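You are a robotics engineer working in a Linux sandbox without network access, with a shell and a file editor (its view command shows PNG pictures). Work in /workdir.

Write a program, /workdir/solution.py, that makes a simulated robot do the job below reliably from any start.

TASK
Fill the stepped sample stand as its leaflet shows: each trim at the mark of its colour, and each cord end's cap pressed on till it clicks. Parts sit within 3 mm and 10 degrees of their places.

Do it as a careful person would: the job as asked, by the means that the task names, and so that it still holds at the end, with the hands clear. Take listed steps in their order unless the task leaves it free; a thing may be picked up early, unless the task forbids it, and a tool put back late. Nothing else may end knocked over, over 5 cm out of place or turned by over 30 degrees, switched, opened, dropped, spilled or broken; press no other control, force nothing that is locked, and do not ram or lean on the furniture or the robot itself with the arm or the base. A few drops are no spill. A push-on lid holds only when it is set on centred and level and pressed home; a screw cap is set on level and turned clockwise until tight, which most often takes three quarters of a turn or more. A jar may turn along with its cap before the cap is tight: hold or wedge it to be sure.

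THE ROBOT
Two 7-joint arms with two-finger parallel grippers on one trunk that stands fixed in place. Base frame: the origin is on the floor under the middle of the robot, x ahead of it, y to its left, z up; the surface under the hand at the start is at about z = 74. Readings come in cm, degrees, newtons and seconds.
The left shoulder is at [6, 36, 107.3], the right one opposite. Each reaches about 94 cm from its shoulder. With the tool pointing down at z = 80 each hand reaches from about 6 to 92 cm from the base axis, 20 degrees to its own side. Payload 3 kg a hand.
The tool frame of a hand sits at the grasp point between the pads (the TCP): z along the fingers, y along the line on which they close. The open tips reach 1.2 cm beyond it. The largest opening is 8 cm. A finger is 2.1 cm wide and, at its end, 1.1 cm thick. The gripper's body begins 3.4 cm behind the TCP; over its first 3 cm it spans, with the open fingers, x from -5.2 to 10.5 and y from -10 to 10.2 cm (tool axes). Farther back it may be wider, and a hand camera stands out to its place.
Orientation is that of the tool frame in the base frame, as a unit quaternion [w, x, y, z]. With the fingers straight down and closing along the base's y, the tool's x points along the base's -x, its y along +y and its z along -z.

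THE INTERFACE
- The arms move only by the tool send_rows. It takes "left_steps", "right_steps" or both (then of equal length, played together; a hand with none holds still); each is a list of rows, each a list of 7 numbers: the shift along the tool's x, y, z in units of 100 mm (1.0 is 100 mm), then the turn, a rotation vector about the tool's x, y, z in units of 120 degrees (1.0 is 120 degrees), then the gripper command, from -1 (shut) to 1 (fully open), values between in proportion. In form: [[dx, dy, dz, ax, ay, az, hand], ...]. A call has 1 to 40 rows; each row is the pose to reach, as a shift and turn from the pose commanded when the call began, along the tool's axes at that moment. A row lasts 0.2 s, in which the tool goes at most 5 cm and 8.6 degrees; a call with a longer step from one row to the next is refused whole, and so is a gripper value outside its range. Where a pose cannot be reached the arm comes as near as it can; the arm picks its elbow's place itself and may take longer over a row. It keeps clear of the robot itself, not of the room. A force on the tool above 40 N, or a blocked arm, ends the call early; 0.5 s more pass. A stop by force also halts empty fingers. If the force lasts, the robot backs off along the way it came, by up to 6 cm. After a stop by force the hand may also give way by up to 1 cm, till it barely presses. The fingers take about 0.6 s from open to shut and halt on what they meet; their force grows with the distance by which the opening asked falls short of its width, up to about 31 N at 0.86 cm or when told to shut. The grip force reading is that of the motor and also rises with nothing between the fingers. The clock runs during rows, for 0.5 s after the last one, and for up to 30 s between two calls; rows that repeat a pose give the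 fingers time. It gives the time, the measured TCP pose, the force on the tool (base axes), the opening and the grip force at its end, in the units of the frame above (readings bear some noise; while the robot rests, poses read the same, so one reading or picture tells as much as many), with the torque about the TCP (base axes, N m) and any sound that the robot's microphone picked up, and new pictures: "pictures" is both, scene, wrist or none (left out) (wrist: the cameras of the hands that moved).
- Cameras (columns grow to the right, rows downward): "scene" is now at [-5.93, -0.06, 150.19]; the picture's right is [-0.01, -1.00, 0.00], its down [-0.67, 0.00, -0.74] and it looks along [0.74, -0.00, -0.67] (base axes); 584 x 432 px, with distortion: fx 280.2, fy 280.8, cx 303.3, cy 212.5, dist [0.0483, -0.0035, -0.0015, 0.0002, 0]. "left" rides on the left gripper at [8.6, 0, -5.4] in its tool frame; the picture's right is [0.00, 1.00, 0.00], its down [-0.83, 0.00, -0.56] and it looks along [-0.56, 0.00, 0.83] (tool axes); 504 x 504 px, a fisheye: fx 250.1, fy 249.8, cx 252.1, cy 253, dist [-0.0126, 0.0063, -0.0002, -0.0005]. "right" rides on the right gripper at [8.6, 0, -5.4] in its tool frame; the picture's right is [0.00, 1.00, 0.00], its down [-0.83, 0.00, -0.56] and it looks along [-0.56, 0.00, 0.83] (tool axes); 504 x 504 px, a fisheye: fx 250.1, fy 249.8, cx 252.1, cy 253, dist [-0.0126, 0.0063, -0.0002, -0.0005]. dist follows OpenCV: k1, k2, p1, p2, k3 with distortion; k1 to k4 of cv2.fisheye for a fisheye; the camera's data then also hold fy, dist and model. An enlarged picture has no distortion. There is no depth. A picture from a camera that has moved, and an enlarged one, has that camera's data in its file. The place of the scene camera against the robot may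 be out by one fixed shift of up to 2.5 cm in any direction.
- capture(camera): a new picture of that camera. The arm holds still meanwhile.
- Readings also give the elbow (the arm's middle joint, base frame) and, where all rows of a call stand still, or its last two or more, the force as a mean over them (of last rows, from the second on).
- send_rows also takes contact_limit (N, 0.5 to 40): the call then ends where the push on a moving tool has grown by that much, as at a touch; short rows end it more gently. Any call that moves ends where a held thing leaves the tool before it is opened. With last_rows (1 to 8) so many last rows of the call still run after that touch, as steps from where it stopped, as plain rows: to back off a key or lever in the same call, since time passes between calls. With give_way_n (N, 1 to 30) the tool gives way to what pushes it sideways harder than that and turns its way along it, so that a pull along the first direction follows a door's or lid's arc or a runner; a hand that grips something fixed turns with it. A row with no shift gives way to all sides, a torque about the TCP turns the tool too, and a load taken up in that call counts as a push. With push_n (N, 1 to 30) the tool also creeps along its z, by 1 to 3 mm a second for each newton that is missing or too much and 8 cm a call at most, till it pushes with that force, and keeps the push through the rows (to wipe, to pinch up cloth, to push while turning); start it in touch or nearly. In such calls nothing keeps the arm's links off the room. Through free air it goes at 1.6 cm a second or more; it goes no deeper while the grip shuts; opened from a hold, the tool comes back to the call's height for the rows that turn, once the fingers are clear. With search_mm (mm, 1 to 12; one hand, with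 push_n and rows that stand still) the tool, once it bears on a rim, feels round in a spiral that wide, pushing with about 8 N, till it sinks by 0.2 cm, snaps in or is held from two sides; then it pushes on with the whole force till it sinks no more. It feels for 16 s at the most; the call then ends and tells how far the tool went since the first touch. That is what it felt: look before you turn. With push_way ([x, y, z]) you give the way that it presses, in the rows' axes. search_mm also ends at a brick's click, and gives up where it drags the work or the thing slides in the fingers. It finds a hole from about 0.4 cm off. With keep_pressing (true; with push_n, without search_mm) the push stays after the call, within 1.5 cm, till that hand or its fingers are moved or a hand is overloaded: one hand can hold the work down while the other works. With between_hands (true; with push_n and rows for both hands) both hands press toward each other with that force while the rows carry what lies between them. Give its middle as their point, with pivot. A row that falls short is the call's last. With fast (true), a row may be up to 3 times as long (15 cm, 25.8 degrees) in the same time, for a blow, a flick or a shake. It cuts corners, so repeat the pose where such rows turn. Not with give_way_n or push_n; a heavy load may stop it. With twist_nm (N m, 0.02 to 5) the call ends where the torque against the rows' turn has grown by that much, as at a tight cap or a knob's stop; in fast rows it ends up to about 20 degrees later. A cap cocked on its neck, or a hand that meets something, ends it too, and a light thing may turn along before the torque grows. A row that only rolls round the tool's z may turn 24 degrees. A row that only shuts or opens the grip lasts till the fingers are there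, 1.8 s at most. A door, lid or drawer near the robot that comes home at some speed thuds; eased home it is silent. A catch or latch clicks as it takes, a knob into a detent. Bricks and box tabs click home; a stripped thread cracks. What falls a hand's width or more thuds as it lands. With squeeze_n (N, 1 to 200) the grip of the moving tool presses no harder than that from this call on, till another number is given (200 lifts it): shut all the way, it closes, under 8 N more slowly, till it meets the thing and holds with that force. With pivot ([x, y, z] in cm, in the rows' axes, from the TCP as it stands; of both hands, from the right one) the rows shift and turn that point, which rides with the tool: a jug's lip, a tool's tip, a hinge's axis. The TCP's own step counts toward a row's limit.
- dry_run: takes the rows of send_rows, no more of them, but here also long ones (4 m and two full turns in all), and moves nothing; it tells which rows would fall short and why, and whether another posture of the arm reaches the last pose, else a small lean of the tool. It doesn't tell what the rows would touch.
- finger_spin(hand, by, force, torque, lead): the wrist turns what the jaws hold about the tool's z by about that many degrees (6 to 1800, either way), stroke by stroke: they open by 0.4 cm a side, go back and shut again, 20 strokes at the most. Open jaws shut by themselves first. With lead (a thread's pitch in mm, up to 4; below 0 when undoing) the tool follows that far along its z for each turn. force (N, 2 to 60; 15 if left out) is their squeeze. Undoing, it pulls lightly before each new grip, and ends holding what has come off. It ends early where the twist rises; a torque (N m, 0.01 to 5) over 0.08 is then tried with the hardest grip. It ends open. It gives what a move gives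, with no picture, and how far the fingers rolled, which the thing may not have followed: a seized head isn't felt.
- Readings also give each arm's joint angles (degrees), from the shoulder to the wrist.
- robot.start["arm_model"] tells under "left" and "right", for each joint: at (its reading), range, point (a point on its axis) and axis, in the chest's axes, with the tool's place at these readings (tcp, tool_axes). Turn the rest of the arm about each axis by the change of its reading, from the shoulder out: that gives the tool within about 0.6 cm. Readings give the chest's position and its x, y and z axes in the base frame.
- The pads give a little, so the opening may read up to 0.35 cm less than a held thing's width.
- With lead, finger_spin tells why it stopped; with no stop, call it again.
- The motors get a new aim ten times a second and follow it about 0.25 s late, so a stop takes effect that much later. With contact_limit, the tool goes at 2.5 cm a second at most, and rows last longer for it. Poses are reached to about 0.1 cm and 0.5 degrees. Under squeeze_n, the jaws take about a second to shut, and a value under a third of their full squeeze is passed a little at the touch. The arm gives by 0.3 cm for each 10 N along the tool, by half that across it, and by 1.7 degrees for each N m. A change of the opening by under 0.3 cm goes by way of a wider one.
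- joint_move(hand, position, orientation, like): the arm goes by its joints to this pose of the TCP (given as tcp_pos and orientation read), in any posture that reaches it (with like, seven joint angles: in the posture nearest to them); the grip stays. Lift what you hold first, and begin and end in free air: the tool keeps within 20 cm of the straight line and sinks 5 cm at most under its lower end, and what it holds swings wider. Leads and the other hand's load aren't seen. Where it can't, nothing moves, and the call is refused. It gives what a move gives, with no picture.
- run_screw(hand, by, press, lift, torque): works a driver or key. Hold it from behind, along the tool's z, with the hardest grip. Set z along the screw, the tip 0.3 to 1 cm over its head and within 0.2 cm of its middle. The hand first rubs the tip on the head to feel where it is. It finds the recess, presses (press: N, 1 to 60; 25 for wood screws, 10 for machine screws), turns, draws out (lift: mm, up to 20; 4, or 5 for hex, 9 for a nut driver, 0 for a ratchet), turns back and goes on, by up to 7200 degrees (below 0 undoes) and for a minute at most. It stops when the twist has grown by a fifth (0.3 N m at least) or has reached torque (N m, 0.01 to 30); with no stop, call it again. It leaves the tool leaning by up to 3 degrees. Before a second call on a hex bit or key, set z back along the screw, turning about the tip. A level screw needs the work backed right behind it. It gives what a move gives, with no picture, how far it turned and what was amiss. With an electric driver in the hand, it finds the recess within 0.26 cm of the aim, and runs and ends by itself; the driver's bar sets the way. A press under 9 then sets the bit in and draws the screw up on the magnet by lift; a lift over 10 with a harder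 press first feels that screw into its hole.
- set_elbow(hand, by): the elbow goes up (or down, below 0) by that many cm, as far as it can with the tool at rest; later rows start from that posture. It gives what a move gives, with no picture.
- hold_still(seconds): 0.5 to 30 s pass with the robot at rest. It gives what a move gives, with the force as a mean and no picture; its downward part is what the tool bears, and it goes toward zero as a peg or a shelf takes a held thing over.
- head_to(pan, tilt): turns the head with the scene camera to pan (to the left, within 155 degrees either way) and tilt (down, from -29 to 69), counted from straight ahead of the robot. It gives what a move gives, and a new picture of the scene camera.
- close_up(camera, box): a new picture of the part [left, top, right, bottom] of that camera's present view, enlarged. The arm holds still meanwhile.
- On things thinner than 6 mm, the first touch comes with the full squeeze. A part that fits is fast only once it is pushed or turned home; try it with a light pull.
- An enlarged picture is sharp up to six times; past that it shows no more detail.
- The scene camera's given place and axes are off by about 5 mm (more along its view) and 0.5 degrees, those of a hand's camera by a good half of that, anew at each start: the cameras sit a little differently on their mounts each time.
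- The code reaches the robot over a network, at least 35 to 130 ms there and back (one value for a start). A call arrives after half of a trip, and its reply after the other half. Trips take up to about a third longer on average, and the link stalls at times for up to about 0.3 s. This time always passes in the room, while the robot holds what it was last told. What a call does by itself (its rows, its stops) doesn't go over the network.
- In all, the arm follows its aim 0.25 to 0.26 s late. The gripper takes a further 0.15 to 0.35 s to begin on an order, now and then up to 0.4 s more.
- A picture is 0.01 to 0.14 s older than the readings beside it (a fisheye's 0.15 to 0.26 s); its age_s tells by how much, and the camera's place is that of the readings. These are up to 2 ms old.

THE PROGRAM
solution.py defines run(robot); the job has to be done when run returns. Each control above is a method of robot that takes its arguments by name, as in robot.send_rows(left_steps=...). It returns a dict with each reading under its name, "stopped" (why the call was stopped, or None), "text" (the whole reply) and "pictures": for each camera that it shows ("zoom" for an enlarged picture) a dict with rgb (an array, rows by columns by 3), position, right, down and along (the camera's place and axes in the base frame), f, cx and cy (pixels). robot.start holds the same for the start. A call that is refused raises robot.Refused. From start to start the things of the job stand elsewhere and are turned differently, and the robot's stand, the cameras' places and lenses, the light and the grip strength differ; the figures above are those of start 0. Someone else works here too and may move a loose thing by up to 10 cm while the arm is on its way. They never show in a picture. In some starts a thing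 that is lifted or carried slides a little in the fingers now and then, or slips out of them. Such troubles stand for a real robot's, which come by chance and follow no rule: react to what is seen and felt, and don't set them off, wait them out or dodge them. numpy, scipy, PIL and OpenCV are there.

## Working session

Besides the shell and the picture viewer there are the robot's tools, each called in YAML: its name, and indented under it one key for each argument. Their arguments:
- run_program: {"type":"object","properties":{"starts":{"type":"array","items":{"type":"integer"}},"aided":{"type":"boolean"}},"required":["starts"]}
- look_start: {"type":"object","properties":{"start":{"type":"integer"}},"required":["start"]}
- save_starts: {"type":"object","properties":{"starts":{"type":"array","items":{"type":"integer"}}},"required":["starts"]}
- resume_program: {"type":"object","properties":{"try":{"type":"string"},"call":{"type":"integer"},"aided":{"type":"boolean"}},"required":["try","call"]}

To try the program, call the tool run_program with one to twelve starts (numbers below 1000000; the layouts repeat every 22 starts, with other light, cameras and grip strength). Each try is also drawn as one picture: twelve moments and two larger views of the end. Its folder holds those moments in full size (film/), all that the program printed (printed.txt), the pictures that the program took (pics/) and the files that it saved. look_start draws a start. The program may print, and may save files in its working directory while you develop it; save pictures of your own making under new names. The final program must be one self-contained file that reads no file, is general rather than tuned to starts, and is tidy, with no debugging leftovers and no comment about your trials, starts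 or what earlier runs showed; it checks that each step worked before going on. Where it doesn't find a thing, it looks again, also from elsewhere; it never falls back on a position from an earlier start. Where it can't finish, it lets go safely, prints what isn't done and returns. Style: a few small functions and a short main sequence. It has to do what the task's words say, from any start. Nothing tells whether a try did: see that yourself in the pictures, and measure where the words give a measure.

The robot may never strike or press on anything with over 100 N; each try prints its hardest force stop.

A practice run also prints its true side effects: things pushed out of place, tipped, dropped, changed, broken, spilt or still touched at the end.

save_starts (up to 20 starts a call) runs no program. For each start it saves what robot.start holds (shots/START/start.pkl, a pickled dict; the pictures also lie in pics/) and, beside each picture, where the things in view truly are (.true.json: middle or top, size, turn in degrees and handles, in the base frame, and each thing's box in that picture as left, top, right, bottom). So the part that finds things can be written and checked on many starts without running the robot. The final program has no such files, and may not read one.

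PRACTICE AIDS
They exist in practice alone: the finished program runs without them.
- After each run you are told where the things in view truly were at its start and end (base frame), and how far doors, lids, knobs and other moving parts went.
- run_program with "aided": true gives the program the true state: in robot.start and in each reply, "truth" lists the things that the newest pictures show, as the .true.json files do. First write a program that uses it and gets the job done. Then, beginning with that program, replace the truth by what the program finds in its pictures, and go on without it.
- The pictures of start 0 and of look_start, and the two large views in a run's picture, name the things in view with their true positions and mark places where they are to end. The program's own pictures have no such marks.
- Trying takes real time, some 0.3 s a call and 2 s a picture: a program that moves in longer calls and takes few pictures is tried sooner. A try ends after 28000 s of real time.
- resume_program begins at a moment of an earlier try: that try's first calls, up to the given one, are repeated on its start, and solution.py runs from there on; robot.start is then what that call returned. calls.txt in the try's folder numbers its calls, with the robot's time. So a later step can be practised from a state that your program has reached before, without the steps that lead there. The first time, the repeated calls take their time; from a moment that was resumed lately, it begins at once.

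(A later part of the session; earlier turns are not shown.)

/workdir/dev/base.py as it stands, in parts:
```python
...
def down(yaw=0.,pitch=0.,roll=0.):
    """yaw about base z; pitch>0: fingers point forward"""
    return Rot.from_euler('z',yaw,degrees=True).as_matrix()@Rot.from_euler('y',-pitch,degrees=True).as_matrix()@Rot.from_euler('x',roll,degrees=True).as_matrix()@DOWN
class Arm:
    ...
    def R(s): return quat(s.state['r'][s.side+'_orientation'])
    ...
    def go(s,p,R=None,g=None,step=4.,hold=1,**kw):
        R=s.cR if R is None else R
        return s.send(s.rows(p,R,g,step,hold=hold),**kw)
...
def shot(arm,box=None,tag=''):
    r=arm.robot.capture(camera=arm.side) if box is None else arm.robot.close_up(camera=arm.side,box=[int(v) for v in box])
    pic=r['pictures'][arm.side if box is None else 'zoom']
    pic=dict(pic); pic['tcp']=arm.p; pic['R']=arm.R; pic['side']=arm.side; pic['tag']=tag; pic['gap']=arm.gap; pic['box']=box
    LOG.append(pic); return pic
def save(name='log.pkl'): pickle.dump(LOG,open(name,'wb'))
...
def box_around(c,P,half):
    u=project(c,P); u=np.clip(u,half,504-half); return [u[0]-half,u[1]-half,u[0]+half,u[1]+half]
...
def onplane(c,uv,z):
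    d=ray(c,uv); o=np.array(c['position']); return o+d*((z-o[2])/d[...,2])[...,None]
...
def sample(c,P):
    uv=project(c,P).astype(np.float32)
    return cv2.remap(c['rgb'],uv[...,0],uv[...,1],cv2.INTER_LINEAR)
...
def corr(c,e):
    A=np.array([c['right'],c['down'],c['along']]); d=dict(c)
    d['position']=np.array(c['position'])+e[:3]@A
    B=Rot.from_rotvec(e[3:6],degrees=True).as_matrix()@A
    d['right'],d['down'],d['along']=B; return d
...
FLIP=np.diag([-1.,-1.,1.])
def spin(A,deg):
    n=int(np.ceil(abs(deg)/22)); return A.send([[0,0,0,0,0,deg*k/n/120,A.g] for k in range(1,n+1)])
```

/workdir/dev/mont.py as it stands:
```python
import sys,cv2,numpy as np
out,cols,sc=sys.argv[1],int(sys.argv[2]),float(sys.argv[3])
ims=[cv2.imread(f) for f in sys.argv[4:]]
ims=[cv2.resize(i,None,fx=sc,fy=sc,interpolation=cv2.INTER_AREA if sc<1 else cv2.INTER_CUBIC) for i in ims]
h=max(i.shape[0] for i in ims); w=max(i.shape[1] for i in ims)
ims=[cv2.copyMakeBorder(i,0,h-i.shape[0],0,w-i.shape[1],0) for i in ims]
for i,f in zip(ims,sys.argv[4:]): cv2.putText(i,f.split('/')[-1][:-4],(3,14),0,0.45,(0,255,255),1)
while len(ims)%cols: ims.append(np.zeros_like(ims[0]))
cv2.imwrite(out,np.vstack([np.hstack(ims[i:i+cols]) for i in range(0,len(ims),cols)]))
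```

run_program:
  starts: [0]

```text
start 0: the program ran to its end; ended at 36 s after 75 calls; force stops 0; side effects: none; picture: runs/005_start0/film.png
truly, at the start (base frame, cm): d-ring middle [67.8, 25.7, 76.2], turned -69.0 degrees; d-ring middle [74.7, 36.5, 76.3], turned -69.0 degrees; d-ring middle [82.3, 31.3, 76.4], turned -69.0 degrees; d-ring middle [65.0, 32.8, 76.6], turned -69.0 degrees; strap slider middle [77.5, 29.4, 76.3], turned -69.0 degrees; strap slider middle [69.9, 34.6, 76.3], turned -69.0 degrees; strap slider middle [79.6, 38.4, 76.3], turned -69.0 degrees; cord end bell middle [80.9, -34.7, 76.2], turned -106.0 degrees; cord end bell middle [83.7, -24.7, 76.2], turned -106.0 degrees; cord end bell middle [82.3, -29.7, 76.2], turned -106.0 degrees; cord bead middle [67.4, -11.2, 75.1], turned -85.0 degrees; cord bead middle [67.9, -3.3, 75.1], turned -69.0 degrees; cord bead middle [64.3, 1.5, 75.1], turned -128.0 degrees; cord end cap middle [76.2, -27.9, 75.8], turned -106.0 degrees; cord end cap middle [74.7, -32.9, 75.8], turned -106.0 degrees; cord end cap middle [77.6, -22.9, 75.8], turned -106.0 degrees
truly, at the end (base frame, cm): d-ring middle [67.8, 25.7, 76.2], turned -69.0 degrees; d-ring middle [74.7, 36.5, 76.3], turned -69.0 degrees; d-ring middle [82.3, 31.3, 76.4], turned -69.0 degrees; d-ring middle [65.0, 32.8, 76.6], turned -69.0 degrees; strap slider middle [77.5, 29.4, 76.3], turned -69.0 degrees; strap slider middle [69.9, 34.6, 76.3], turned -69.0 degrees; strap slider middle [79.6, 38.4, 76.3], turned -69.0 degrees; cord end bell middle [80.9, -34.7, 76.2], turned -106.0 degrees; cord end bell middle [83.7, -24.7, 76.2], turned -106.0 degrees; cord end bell middle [82.3, -29.7, 76.2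], turned -106.0 degrees; cord bead middle [67.4, -11.2, 75.1], turned -85.0 degrees; cord bead middle [67.9, -3.3, 75.1], turned -69.0 degrees; cord bead middle [64.3, 1.5, 75.1], turned -128.0 degrees; cord end cap middle [76.2, -27.9, 75.8], turned -106.0 degrees; cord end cap middle [74.7, -32.9, 75.8], turned -106.0 degrees; cord end cap middle [77.6, -22.9, 75.8], turned -106.0 degrees
w is in reach
[60, 32, 77.2] -30 25 every row is in reach
[60, 32, 77.2] -30 42 every row is in reach
[60, 32, 77.2] -20 25 every row is in reach
[60, 32, 77.2] -20 42 every row is in reach
[60, 32, 77.2] 25 25 every row is in reach
[60, 32, 77.2] 25 42 every row is in reach
[73, 41, 77.2] -40 25 every row is in reach
[73, 41, 77.2] -40 42 every row is in reach
[73, 41, 77.2] -30 25 every row is in reach
[73, 41, 77.2] -30 42 every row is in reach
[73, 41, 77.2] -20 25 every row is in reach
[73, 41, 77.2] -20 42 every row is in reach
[73, 41, 77.2] 25 25 every row is in reach
[73, 41, 77.2] 25 42 every row is in reach
[69, 35, 77.2] -40 25 every row is in reach
[69, 35, 77.2] -40 42 every row is in reach
[69, 35, 77.2] -30 25 every row is in reach
[69, 35, 77.2] -30 42 every row is in reach
[69, 35, 77.2] -20 25 every row is in reach
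[69, 35, 77.2] -20 42 every row is in reach
[69, 35, 77.2] 25 25 every row is in reach
[69, 35, 77.2] 25 42 every row is in reach
[83, 27, 77.2] -40 25 every row is in reach
[83, 27, 77.2] -40 42 every row is in reach
[83, 27, 77.2] -30 25 every row is in reach
[83, 27, 77.2] -30 42 every row is in reach
[83, 27, 77.2] -20 25 every row is in reach
[83, 27, 77.2] -20 42 every row is in reach
[83, 27, 77.2] 25 25 every row is in reach
[83, 27, 77.2] 25 42 every row is in reach
[87, 33, 77.2] -40 25 every row is in reach
[87, 33, 77.2] -40 42 every row is in reach
[87, 33, 77.2] -30 25 every row is in reach
[87, 33, 77.2] -30 42 every row is in reach
[87, 33, 77.2] -20 25 every row is in reach
[87, 33, 77.2] -20 42 every row is in reach
[87, 33, 77.2] 25 25 every row is in reach
[87, 33, 77.2] 25 42 every row is in reach
[77, 38, 77.2] -40 25 every row is in reach
[77, 38, 77.2] -40 42 every row is in reach
[77, 38, 77.2] -30 25 every row is in reach
[77, 38, 77.2] -30 42 every row is in reach
[77, 38, 77.2] -20 25 every row is in reach
[77, 38, 77.2] -20 42 every row is in reach
[77, 38, 77.2] 25 25 every row is in reach
[77, 38, 77.2] 25 42 every row is in reach
left [88.6, 12.8, 81] 25 every row is in reach
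left [88.6, 6.4, 81] 35 every row is in reach
left [83.1, -6.6, 79.4] 42 every row is in reach
left [88.6, -0.6, 81] 55 every row is in reach
right [88.6, -0.6, 81] 45 every row is in reach
right [88.6, -0.6, 81] 50 every row is in reach
right [88.6, -0.6, 83] 50 every row is in reach
right [88.6, -8.2, 81] 35 every row is in reach
[41.6, 54.4, -23.8, 80.3, -55.8, 8.2, -92.4]
[33.1, 33.3, -30.5, 127.2, -19.3, -3.1, -128.7]
```

```bash
cd /workdir/runs/005_start0; grep -v 'in reach' printed.txt | head -40; ls pics/*.png; python ../../dev/mont.py /tmp/m.png 4 1 $(ls pics/*.png | tail -n +4) film/11*
```

```text
t: 23.9
left_tcp_pos: [60.01, 30.07, 94.93]
left_orientation: [0.002, 1.0, -0.003, 0.001]
left_ft_force: [0.0, -0.4, 0.3]
left_moment: [0.02, -0.03, 0.03]
left_finger_gap: 8.0
left_grasp_force: 0.1
left_joint angles: [10.4, 8.4, -4.2, 127.3, 1.1, 44.1, -175.0]
left_elbow: [18.66, 34.26, 137.32]
right_tcp_pos: [60.08, -29.94, 94.97]
right_orientation: [0.0, -0.001, 1.0, -0.002]
right_ft_force: [-0.6, -0.1, -0.5]
right_moment: [0.04, -0.01, 0.0]
right_finger_gap: 3.19
right_grasp_force: 0.0
right_joint angles: [3.3, 8.5, 3.2, 127.1, -1.0, 44.4, 7.1]
right_elbow: [18.79, -35.35, 137.22]
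left joints allow a turn about the tool's z of: [30.0, -300.0]
chest position: [0.01, 0.0, 107.3]
chest axes: [[1.0, 0.0, -0.0001], [0.0, 1.0, 0.0], [0.0001, 0.0, 1.0]]
head pan, tilt: [-0.3, 42.2]
[-10.1, 8.7, 16.5, 127.3, -3.5, 44.1, -171.5]
[41.6, 54.4, -23.8, 80.3, -55.8, 8.2, -92.4]
[33.1, 33.3, -30.5, 127.2, -19.3, -3.1, -128.7]
pics/000_left.png
pics/000_right.png
pics/000_scene.png
pics/003_left.png
pics/004_zoom.png
pics/010_left.png
pics/011_zoom.png
pics/076_right.png
pics/078_right.png
pics/080_left.png
```

View /tmp/m.png

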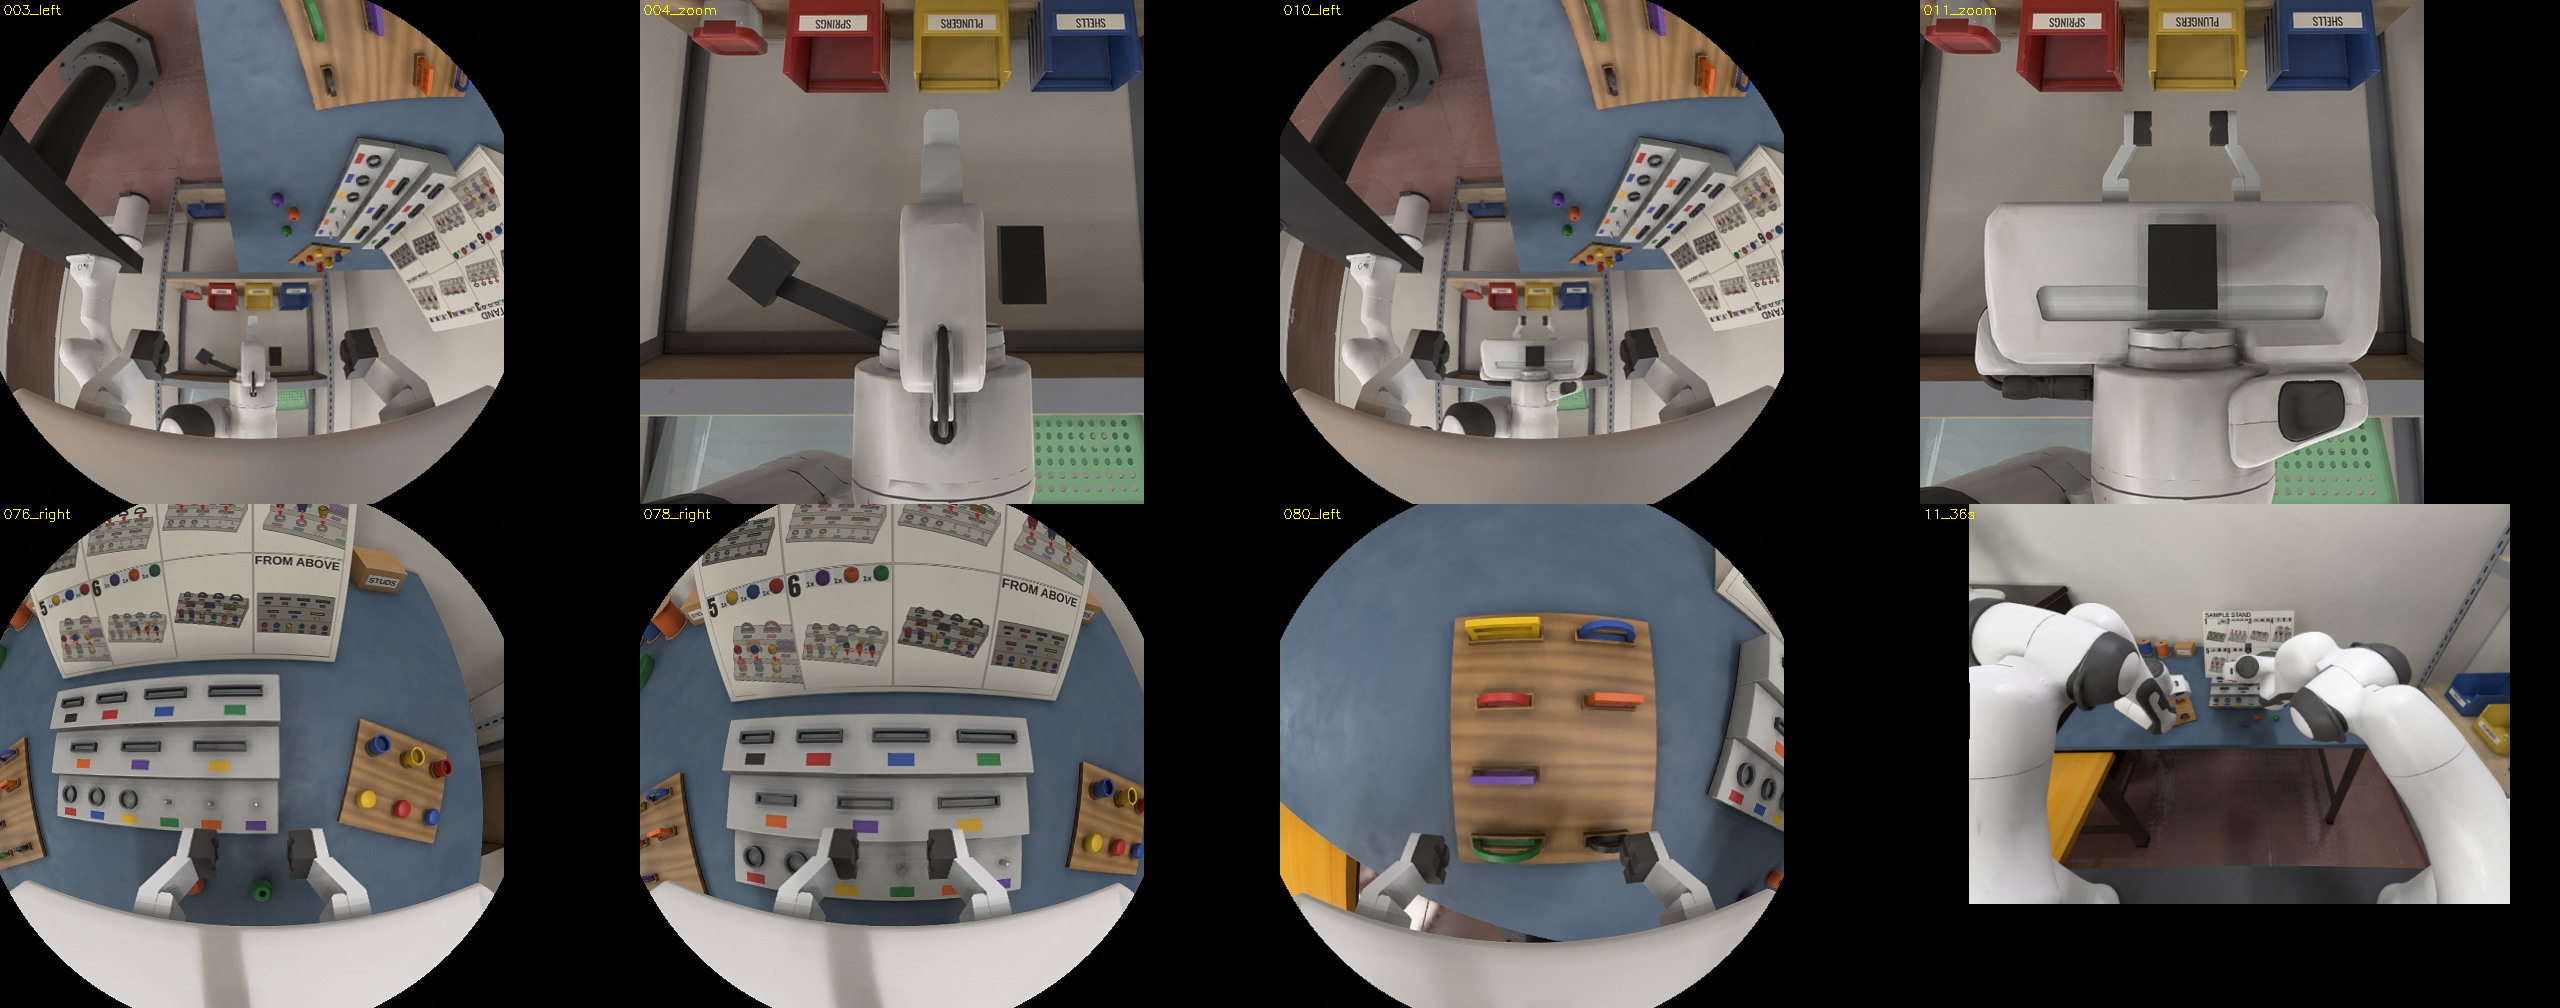

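```bash
cd /workdir; cat > solution.py <<'E'
import sys; sys.path.insert(0,'/workdir/dev')
from base import *
def run(robot):
    st={'r':robot.start}
    L=Arm(robot,'left',st); R=Arm(robot,'right',st)
    def view(A,T,yaw,pitch,back,up,targets,half=45):
        d=np.array([np.cos(np.radians(yaw)),np.sin(np.radians(yaw)),0])
        p=np.array(T)-back*d+[0,0,up]
        A.go(p+[0,0,5],down(yaw,pitch)); A.go(p,hold=3)
        c=shot(A)
        for t in targets: shot(A,box_around(c,t,half))
    view(L,[65,32.8,76.6],21,25,3.5,2.5,[[65,32.8,76.6]],75)
    view(L,[67.8,25.7,76.2],21,25,3,2.5,[[67.8,25.7,76.2],[77.5,29.4,76.3]],50)
    view(L,[69.9,34.6,76.3],21,10,1,5,[[69.9,34.6,76.3],[74.7,36.5,76.3]],60)
    L.go([55,45,98],down())
    view(R,[67.9,-3.3,75.1],0,20,2.5,2,[[67.9,-3.3,75.1]])
    view(R,[67.9,-3.3,75.1],0,0,-7,6,[[67.9,-3.3,75.1]])
    R.go([65,-20,92],down())
    view(R,[76.2,-27.9,75.8],-16,20,2.5,2,[[76.2,-27.9,75.8],[82.3,-29.7,76.2]])
    view(R,[82.3,-29.7,76.2],-16,10,1,3,[[76.2,-27.9,75.8],[82.3,-29.7,76.2]])
    R.go([70,-25,92],down())
    view(R,[83.7,-24.7,76.2],-100,20,2.5,2.5,[[83.7,-24.7,76.2]])
    R.go([75,-25,92],down(-100))
    save()
E
```

```text
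(no output)
```

```bash
cd /workdir; python - <<'E'
s=open('solution.py').read()
s=s.replace("view(R,[67.9,-3.3,75.1],0,20,2.5,2,[[67.9,-3.3,75.1]])","view(R,[67.4,-11.2,75.1],0,20,2.5,2,[[67.4,-11.2,75.1]])")
s=s.replace("view(R,[67.9,-3.3,75.1],0,0,-7,6,[[67.9,-3.3,75.1]])","R.go([66,-11,86],down());view(R,[67.4,-11.2,75.1],0,0,-8,7,[[67.4,-11.2,75.1]])")
s=s.replace("-16,20,2.5,2,","-16,20,2.5,2.7,")
s=s.replace("    view(R,[83.7,-24.7,76.2],-100,20,2.5,2.5,[[83.7,-24.7,76.2]])\n    R.go([75,-25,92],down(-100))\n","")
s=s.replace("A.go(p+[0,0,5],down(yaw,pitch));","A.go(A.cp+[0,0,4]); A.go(p+[0,0,5],down(yaw,pitch));")
open('solution.py','w').write(s)
E
```

```text
(no output)
```

run_program:
  starts: [0]

```text
start 0: the program ran to its end; ended at 38 s after 43 calls; force stops 0; side effects: none; picture: runs/006_start0/film.png
truly, at the start (base frame, cm): d-ring middle [67.8, 25.7, 76.2], turned -69.0 degrees; d-ring middle [74.7, 36.5, 76.3], turned -69.0 degrees; d-ring middle [82.3, 31.3, 76.4], turned -69.0 degrees; d-ring middle [65.0, 32.8, 76.6], turned -69.0 degrees; strap slider middle [77.5, 29.4, 76.3], turned -69.0 degrees; strap slider middle [69.9, 34.6, 76.3], turned -69.0 degrees; strap slider middle [79.6, 38.4, 76.3], turned -69.0 degrees; cord end bell middle [80.9, -34.7, 76.2], turned -106.0 degrees; cord end bell middle [83.7, -24.7, 76.2], turned -106.0 degrees; cord end bell middle [82.3, -29.7, 76.2], turned -106.0 degrees; cord bead middle [67.4, -11.2, 75.1], turned -85.0 degrees; cord bead middle [67.9, -3.3, 75.1], turned -69.0 degrees; cord bead middle [64.3, 1.5, 75.1], turned -128.0 degrees; cord end cap middle [76.2, -27.9, 75.8], turned -106.0 degrees; cord end cap middle [74.7, -32.9, 75.8], turned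 -106.0 degrees; cord end cap middle [77.6, -22.9, 75.8], turned -106.0 degrees
truly, at the end (base frame, cm): d-ring middle [67.8, 25.7, 76.2], turned -69.0 degrees; d-ring middle [74.7, 36.5, 76.3], turned -69.0 degrees; d-ring middle [82.3, 31.3, 76.4], turned -69.0 degrees; d-ring middle [65.0, 32.8, 76.6], turned -69.0 degrees; strap slider middle [77.5, 29.4, 76.3], turned -69.0 degrees; strap slider middle [69.9, 34.6, 76.3], turned -69.0 degrees; strap slider middle [79.6, 38.4, 76.3], turned -69.0 degrees; cord end bell middle [80.9, -34.7, 76.2], turned -106.0 degrees; cord end bell middle [83.7, -24.7, 76.2], turned -106.0 degrees; cord end bell middle [82.3, -29.7, 76.2], turned -106.0 degrees; cord bead middle [67.4, -11.2, 75.1], turned -85.0 degrees; cord bead middle [67.9, -3.3, 75.1], turned -69.0 degrees; cord bead middle [64.3, 1.5, 75.1], turned -128.0 degrees; cord end cap middle [76.2, -27.9, 75.8], turned -106.0 degrees; cord end cap middle [74.7, -32.9, 75.8], turned -106.0 degrees; cord end cap middle [77.6, -22.9, 75.8], turned -106.0 degrees
```

```bash
cd /workdir/runs/006_start0; python ../../dev/mont.py /tmp/m.png 4 1 $(ls pics/*zoom.png)
```

```text
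(no output)
```

View /tmp/m.png

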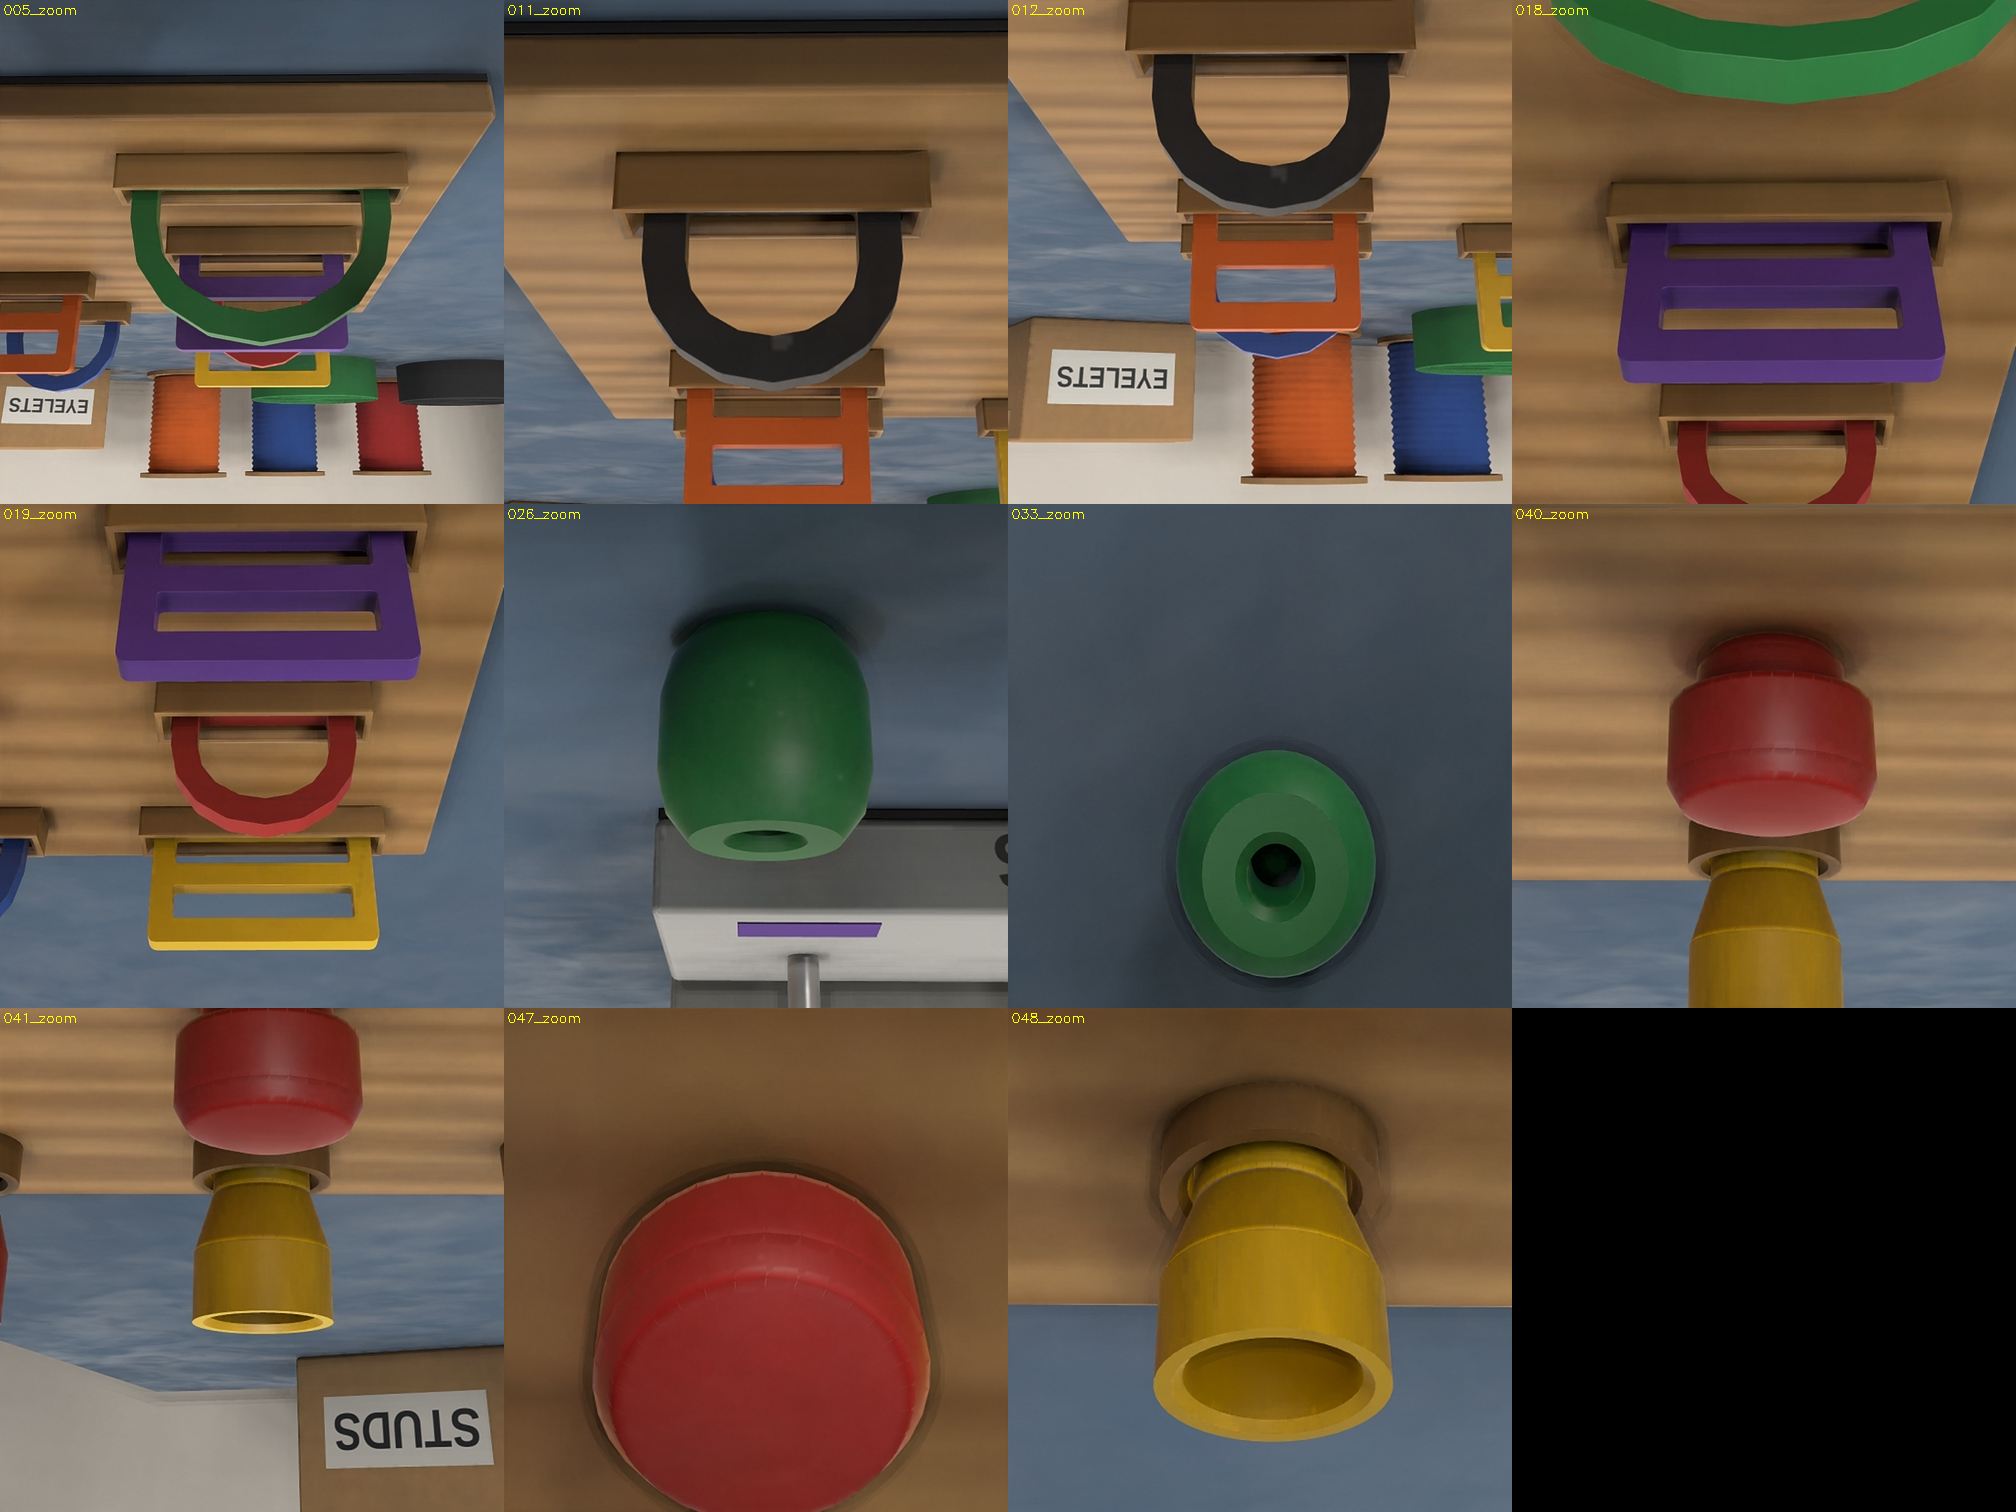

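```bash
cd /workdir; cat > /tmp/c.py <<'E'
import sys; sys.path.insert(0,'/workdir/dev')
from base import *
E,M=pickle.load(open('/tmp/ba.pkl','rb'))
LOG=[corr(c,E[c['side']]) for c in pickle.load(open('runs/006_start0/log.pkl','rb'))]
Z=[c for c in LOG if c['box'] is not None]
def vert(c,P,yaw,off,hw,z0,z1,res=0.01):
    d=np.array([np.cos(np.radians(yaw)),np.sin(np.radians(yaw)),0]); n=np.array([-d[1],d[0],0])
    H,V=np.meshgrid(np.arange(z1,z0,-res),np.arange(-hw,hw,res),indexing='ij')
    Q=np.array([*P,0])+off*d-V[...,None]*n+H[...,None]*[0,0,1]
    im=np.ascontiguousarray(sample(c,Q)); ov=im.copy()
    for z in np.arange(np.ceil(z0*2)/2,z1,.5): cv2.line(ov,(0,int((z1-z)/res)),(2000,int((z1-z)/res)),(255,255,255)); cv2.putText(im,str(z),(0,int((z1-z)/res)),0,.4,(255,255,0))
    for v in np.arange(-3,3.1,.5): cv2.line(ov,(int((v+hw)/res),0),(int((v+hw)/res),2000),(255,255,255))
    return cv2.addWeighted(im,.7,ov,.3,0)
a=[vert(Z[0],[65,32.8],21,-.25,3,74.3,78.8),vert(Z[1],[67.8,25.7],21,-.25,2,74.3,78.8),vert(Z[3],[69.9,34.6],21,-.25,2.5,74.3,78.8)]
b=[vert(Z[5],[67.4,-11.2],0,0,2,73.5,78),vert(Z[7],[76.2,-27.9],-16,0,2,73.5,78),vert(Z[8],[82.3,-29.7],-16,0,1.5,73.5,78),vert(Z[10],[82.3,-29.7],-16,0,2,73.5,78)]
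cv2.imwrite('/tmp/m.png',np.vstack([np.hstack(a),np.hstack(b)])[...,::-1])
c=Z[6]
for p in((1276,1276),): pass
for uv in((1202-1008,874-504),(1349-1008,874-504),(1236-1008,875-504),(1315-1008,875-504),(1275-1008,958-504),(1275-1008,793-504)): print(onplane(c,uv,76.2))
c=Z[10]
for uv in((1154-1008,1385-1008),(1393-1008,1385-1008),(1183-1008,1378-1008),(1363-1008,1378-1008),(1273-1008,1441-1008),(1273-1008,1329-1008)): print(onplane(c,uv,77.6))
E
python /tmp/c.py
```

```text
[ 67.47716244 -11.88356538  76.2       ]
[ 67.48385491 -10.29732892  76.2       ]
[ 67.48825771 -11.51640776  76.2       ]
[ 67.49184683 -10.66348811  76.2       ]
[ 68.31894657 -11.09702426  76.2       ]
[ 66.73989797 -11.09342622  76.2       ]
[ 81.85526539 -30.56394271  77.6       ]
[ 82.40619903 -28.48863181  77.6       ]
[ 81.79703729 -30.27105084  77.6       ]
[ 82.20911585 -28.72054975  77.6       ]
[ 83.22249264 -29.81922498  77.6       ]
[ 81.16933551 -29.27226677  77.6       ]
```

View /tmp/m.png

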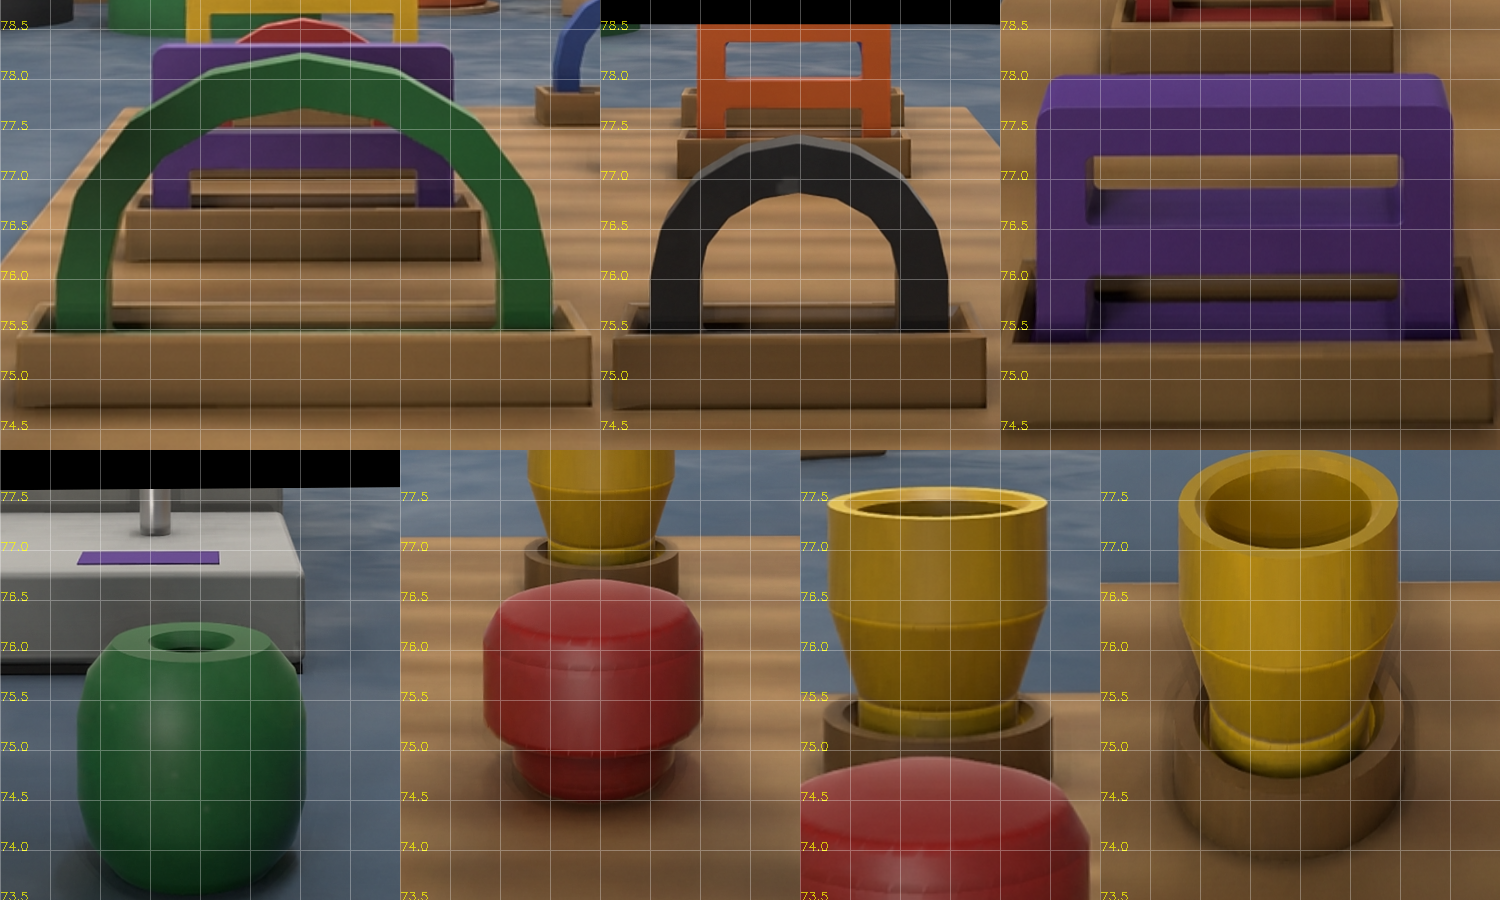

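```bash
cd /workdir; cat > solution.py <<'E'
import sys; sys.path.insert(0,'/workdir/dev')
from base import *
def G(gap): return float(np.clip(gap/4-1,-1,1))
def fine(A,p,R,g=None,tol=0.03,n=4,first=True):
    p=np.array(p,float)
    if first: A.go(p,R,g,hold=1)
    for i in range(n):
        e=p-A.p; w=Rot.from_matrix(R@A.R.T).as_rotvec(degrees=True)
        print('      err',e.round(2),w.round(2))
        if np.abs(e).max()<tol: break
        A.go(A.cp+e,A.cR,hold=0)
def tcp_for(foot,yaw,pitch,low,shift=1.):
    t=np.radians(pitch); f=-1.05*np.cos(t)+1.2*np.sin(t); h=1.05*np.sin(t)+1.2*np.cos(t)
    d=np.array([np.cos(np.radians(yaw)),np.sin(np.radians(yaw)),0])
    return np.array(foot)-shift*f*d+[0,0,low+h]
def hand(A):
    c=shot(A,[172,270,332,430])
def rep(A,t): 
    r=A.state['r']; print('  ',t,'t',r['t'],A.p,'F',A.F,r.get(A.side+'_mean force'),'gap',A.gap,r[A.side+'_grasp_force'],[l for l in r['text'].split('\n') if not l.startswith(('left','right','t:','chest','head'))])
def pick(A,foot,yaw,pitch,low,w):
    R=down(yaw,pitch)@FLIP; p=tcp_for(foot,yaw,pitch,low)
    A.go(p+[0,0,6],R,G(w+1.2)); fine(A,p+[0,0,2],R); hand(A)
    A.go(A.cp-[0,0,2],step=1,contact_limit=5); rep(A,'down'); fine(A,p,R,first=False)
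    A.go(A.cp,g=-1,hold=2,squeeze_n=15); rep(A,'shut'); hand(A); q=A.p
    A.go(A.cp+[0,0,1.5],step=.7,hold=0); A.go(A.cp+[0,0,5]); rep(A,'up'); hand(A)
    return q-p
def place(A,foot,yaw,pitch,low,w,depth,off=0,push=5):
    R=down(yaw,pitch)@FLIP; p=tcp_for(foot,yaw,pitch,low)+off
    A.go(p+[-1,0,5],R); fine(A,p+[0,0,depth+.3],R); hand(A); z=A.p
    r=A.go(A.cp-[0,0,depth+.5],step=.25,contact_limit=push,hold=0); rep(A,'in'); print('   to go',(A.p-p).round(2)); hand(A)
    return p
def release(A,w):
    A.go(A.cp,g=G(w+.8),hold=1); rep(A,'open'); hand(A)
    A.go(A.cp+[-1,0,5])
def run(robot):
    st={'r':robot.start}
    L=Arm(robot,'left',st); R=Arm(robot,'right',st)
    L.go([60,30,95],down()); R.go([60,-30,95],down())
    spin(L,180); spin(R,-180)
    pick(L,[67.8,25.7,74.9],21,28,.8,3); place(L,[88.87,12.83,78.7],0,28,.8,3,.7); release(L,3)
    L.go([75,25,88])
    pick(L,[65,32.8,74.9],21,42,.8,5); L.go([70,15,88],down(0,42)@FLIP); place(L,[83.33,-6.58,77.1],0,42,.8,5,.7); release(L,5)
    L.go([65,32,92],down(0,20)@FLIP)
    pick(R,[83.33,-6.58,77.1],0,38,.8,5); place(R,[88.87,-8.18,78.7],0,38,.8,5,.7); release(R,5)
    pick(R,[80.9,-34.7,74.9],0,38,1.3,2.2); R.go([72,-10,88],down(20,38)@FLIP); place(R,[77.35,14.02,75.5],35,38,1.3,2.2,.8); release(R,2.2)
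    R.go([72,-10,88],down(20,38)@FLIP)
    pick(R,[76.2,-27.9,74.9],0,38,.65,2.2); R.go([72,-10,88],down(20,38)@FLIP); place(R,[77.35,14.02,77.7],35,38,.65,2.2,.5,push=4)
    for i in range(5):
        R.go(R.cp-[0,0,.15],step=.1,hold=2); rep(R,'press')
    hand(R); release(R,2.2)
    pick(R,[67.4,-11.2,74],20,20,.6,2.3); place(R,[77.35,-.8,75.5],20,20,.6,2.3,1.65); release(R,2.3)
    shot(R)
    save()
E
```

```text
(no output)
```

run_program:
  starts: [0]

```text
start 0: the program ran to its end; ended at 183 s after 190 calls; force stops 0; side effects: none; picture: runs/007_start0/film.png
truly, at the start (base frame, cm): d-ring middle [67.8, 25.7, 76.2], turned -69.0 degrees; d-ring middle [74.7, 36.5, 76.3], turned -69.0 degrees; d-ring middle [82.3, 31.3, 76.4], turned -69.0 degrees; d-ring middle [65.0, 32.8, 76.6], turned -69.0 degrees; strap slider middle [77.5, 29.4, 76.3], turned -69.0 degrees; strap slider middle [69.9, 34.6, 76.3], turned -69.0 degrees; strap slider middle [79.6, 38.4, 76.3], turned -69.0 degrees; cord end bell middle [80.9, -34.7, 76.2], turned -106.0 degrees; cord end bell middle [83.7, -24.7, 76.2], turned -106.0 degrees; cord end bell middle [82.3, -29.7, 76.2], turned -106.0 degrees; cord bead middle [67.4, -11.2, 75.1], turned -85.0 degrees; cord bead middle [67.9, -3.3, 75.1], turned -69.0 degrees; cord bead middle [64.3, 1.5, 75.1], turned -128.0 degrees; cord end cap middle [76.2, -27.9, 75.8], turned -106.0 degrees; cord end cap middle [74.7, -32.9, 75.8], turned -106.0 degrees; cord end cap middle [77.6, -22.9, 75.8], turned -106.0 degrees
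truly, at the end (base frame, cm): d-ring middle [87.7, 12.8, 79.6], turned -89.0 degrees; d-ring middle [74.8, 36.5, 76.3], turned -69.0 degrees; d-ring middle [82.3, 31.3, 76.4], turned -69.0 degrees; d-ring middle [81.5, -6.7, 77.9], turned -90.0 degrees; strap slider middle [77.5, 29.5, 76.3], turned -69.0 degrees; strap slider middle [69.9, 34.7, 76.3], turned -69.0 degrees; strap slider middle [79.6, 38.4, 76.3], turned -69.0 degrees; cord end bell middle [77.3, 14.0, 76.9], turned -76.0 degrees; cord end bell middle [83.7, -24.7, 76.2], turned -106.0 degrees; cord end bell middle [82.3, -29.7, 76.2], turned -106.0 degrees; cord bead middle [77.3, -0.8, 76.7], turned -73.0 degrees; cord bead middle [67.9, -3.3, 75.1], turned -69.0 degrees; cord bead middle [64.3, 1.5, 75.1], turned -128.0 degrees; cord end cap middle [77.3, 14.0, 78.6], turned -72.0 degrees; cord end cap middle [74.7, -32.9, 75.8], turned -106.0 degrees; cord end cap middle [77.6, -22.9, 75.8], turned -106.0 degrees
.06 -0.11] [-0.14  0.03 -0.29]
      err [-0.04  0.05  0.  ] [-0.14  0.03 -0.29]
   shut t 135.1 [ 76.25 -27.85  77.25] F [-0.1  0.3 -0.4] [0.04, -0.09, -0.05] gap 2.11 14.9 []
   up t 137.5 [ 76.1  -27.88  83.87] F [ 0.4 -0.6  0.8] None gap 2.11 14.9 []
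      err [-0.15  0.02 -0.04] [ 0.06  0.11 -0.3 ]
      err [0.04 0.02 0.  ] [ 0.06  0.11 -0.3 ]
      err [0.04 0.01 0.11] [ 0.06  0.11 -0.3 ]
      err [-0.03  0.   -0.05] [ 0.02  0.09 -0.2 ]
   in t 147.5 [77.36 14.01 79.93] F [ 0.7 -1.3  3.2] None gap 2.11 14.3 ['heard: snap']
   to go [-0.06 -0.06 -0.01]
   press t 148.9 [77.4  14.08 79.92] F [ 0.6 -2.   5.7] [0.4, -1.38, 5.33] gap 2.11 14.4 []
   press t 150.3 [77.47 14.12 79.9 ] F [-1.6 -1.3  6. ] [-0.22, -1.11, 6.51] gap 2.11 14.7 []
   press t 151.7 [77.52 14.16 79.89] F [-0.6 -2.   7.3] [-1.16, -2.15, 8.26] gap 2.11 14.7 []
   press t 153.0 [77.52 14.16 79.88] F [-1.7 -0.2 11.2] [-1.0, -1.09, 9.98] gap 2.11 14.7 []
   press t 154.4 [77.52 14.21 79.87] F [-1.8 -3.5 10.1] [-1.7, -2.38, 10.63] gap 2.11 14.2 []
   open t 156.7 [77.52 14.18 79.95] F [0.4 0.2 0.6] [0.02, 0.04, 0.23] gap 3.0 0.1 []
      err [-0.22  0.16 -0.1 ] [ 0.18  0.16 -0.43]
      err [ 0.04 -0.05  0.08] [ 0.18  0.16 -0.43]
      err [-0.05 -0.06  0.01] [ 0.18  0.16 -0.43]
      err [ 0.07 -0.06  0.04] [ 0.18  0.16 -0.43]
   down t 165.8 [ 67.95 -10.89  76.02] F [ 0.6  0.5 -0.2] None gap 3.48 0.0 []
      err [-0.01 -0.11  0.07] [ 0.18  0.16 -0.43]
      err [-0.1   0.06 -0.16] [ 0.18  0.16 -0.43]
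      err [0.01 0.05 0.09] [ 0.18  0.16 -0.43]
      err [ 0.   -0.05 -0.01] [ 0.18  0.16 -0.43]
   shut t 171.1 [ 67.83 -11.04  76.09] F [-0.3 -0.3 -0.2] [-0.05, -0.27, 0.11] gap 2.19 15.4 []
   up t 173.6 [ 67.96 -10.99  82.69] F [-0.4  0.  -0.8] None gap 2.19 15.3 []
      err [-0.16 -0.1  -0.01] [ 0.13  0.15 -0.1 ]
      err [ 0.04 -0.03  0.02] [ 0.13  0.15 -0.1 ]
      err [-0.12  0.04 -0.  ] [ 0.15  0.02 -0.08]
      err [ 0.08  0.03 -0.08] [ 0.13  0.15 -0.1 ]
STOP right stopped in row 3 (right hand): the force on the tool changed by as much as was asked; the commanded pose now lies on the row's line, as far along as the tool got
   in t 180.5 [77.9  -0.65 79.21] F [-1.2  0.4  0.4] None gap 2.19 14.6 ["stopped in row 3 (right hand): the force on the tool changed by as much as was asked; the commanded pose now lies on the row's line, as far along as the tool got"]
   to go [ 0.01 -0.05  1.62]
   open t 181.9 [77.89 -0.56 79.2 ] F [ 0.  -0.1 -0.4] [-0.2, -0.13, 0.33] gap 3.05 0.1 []
```

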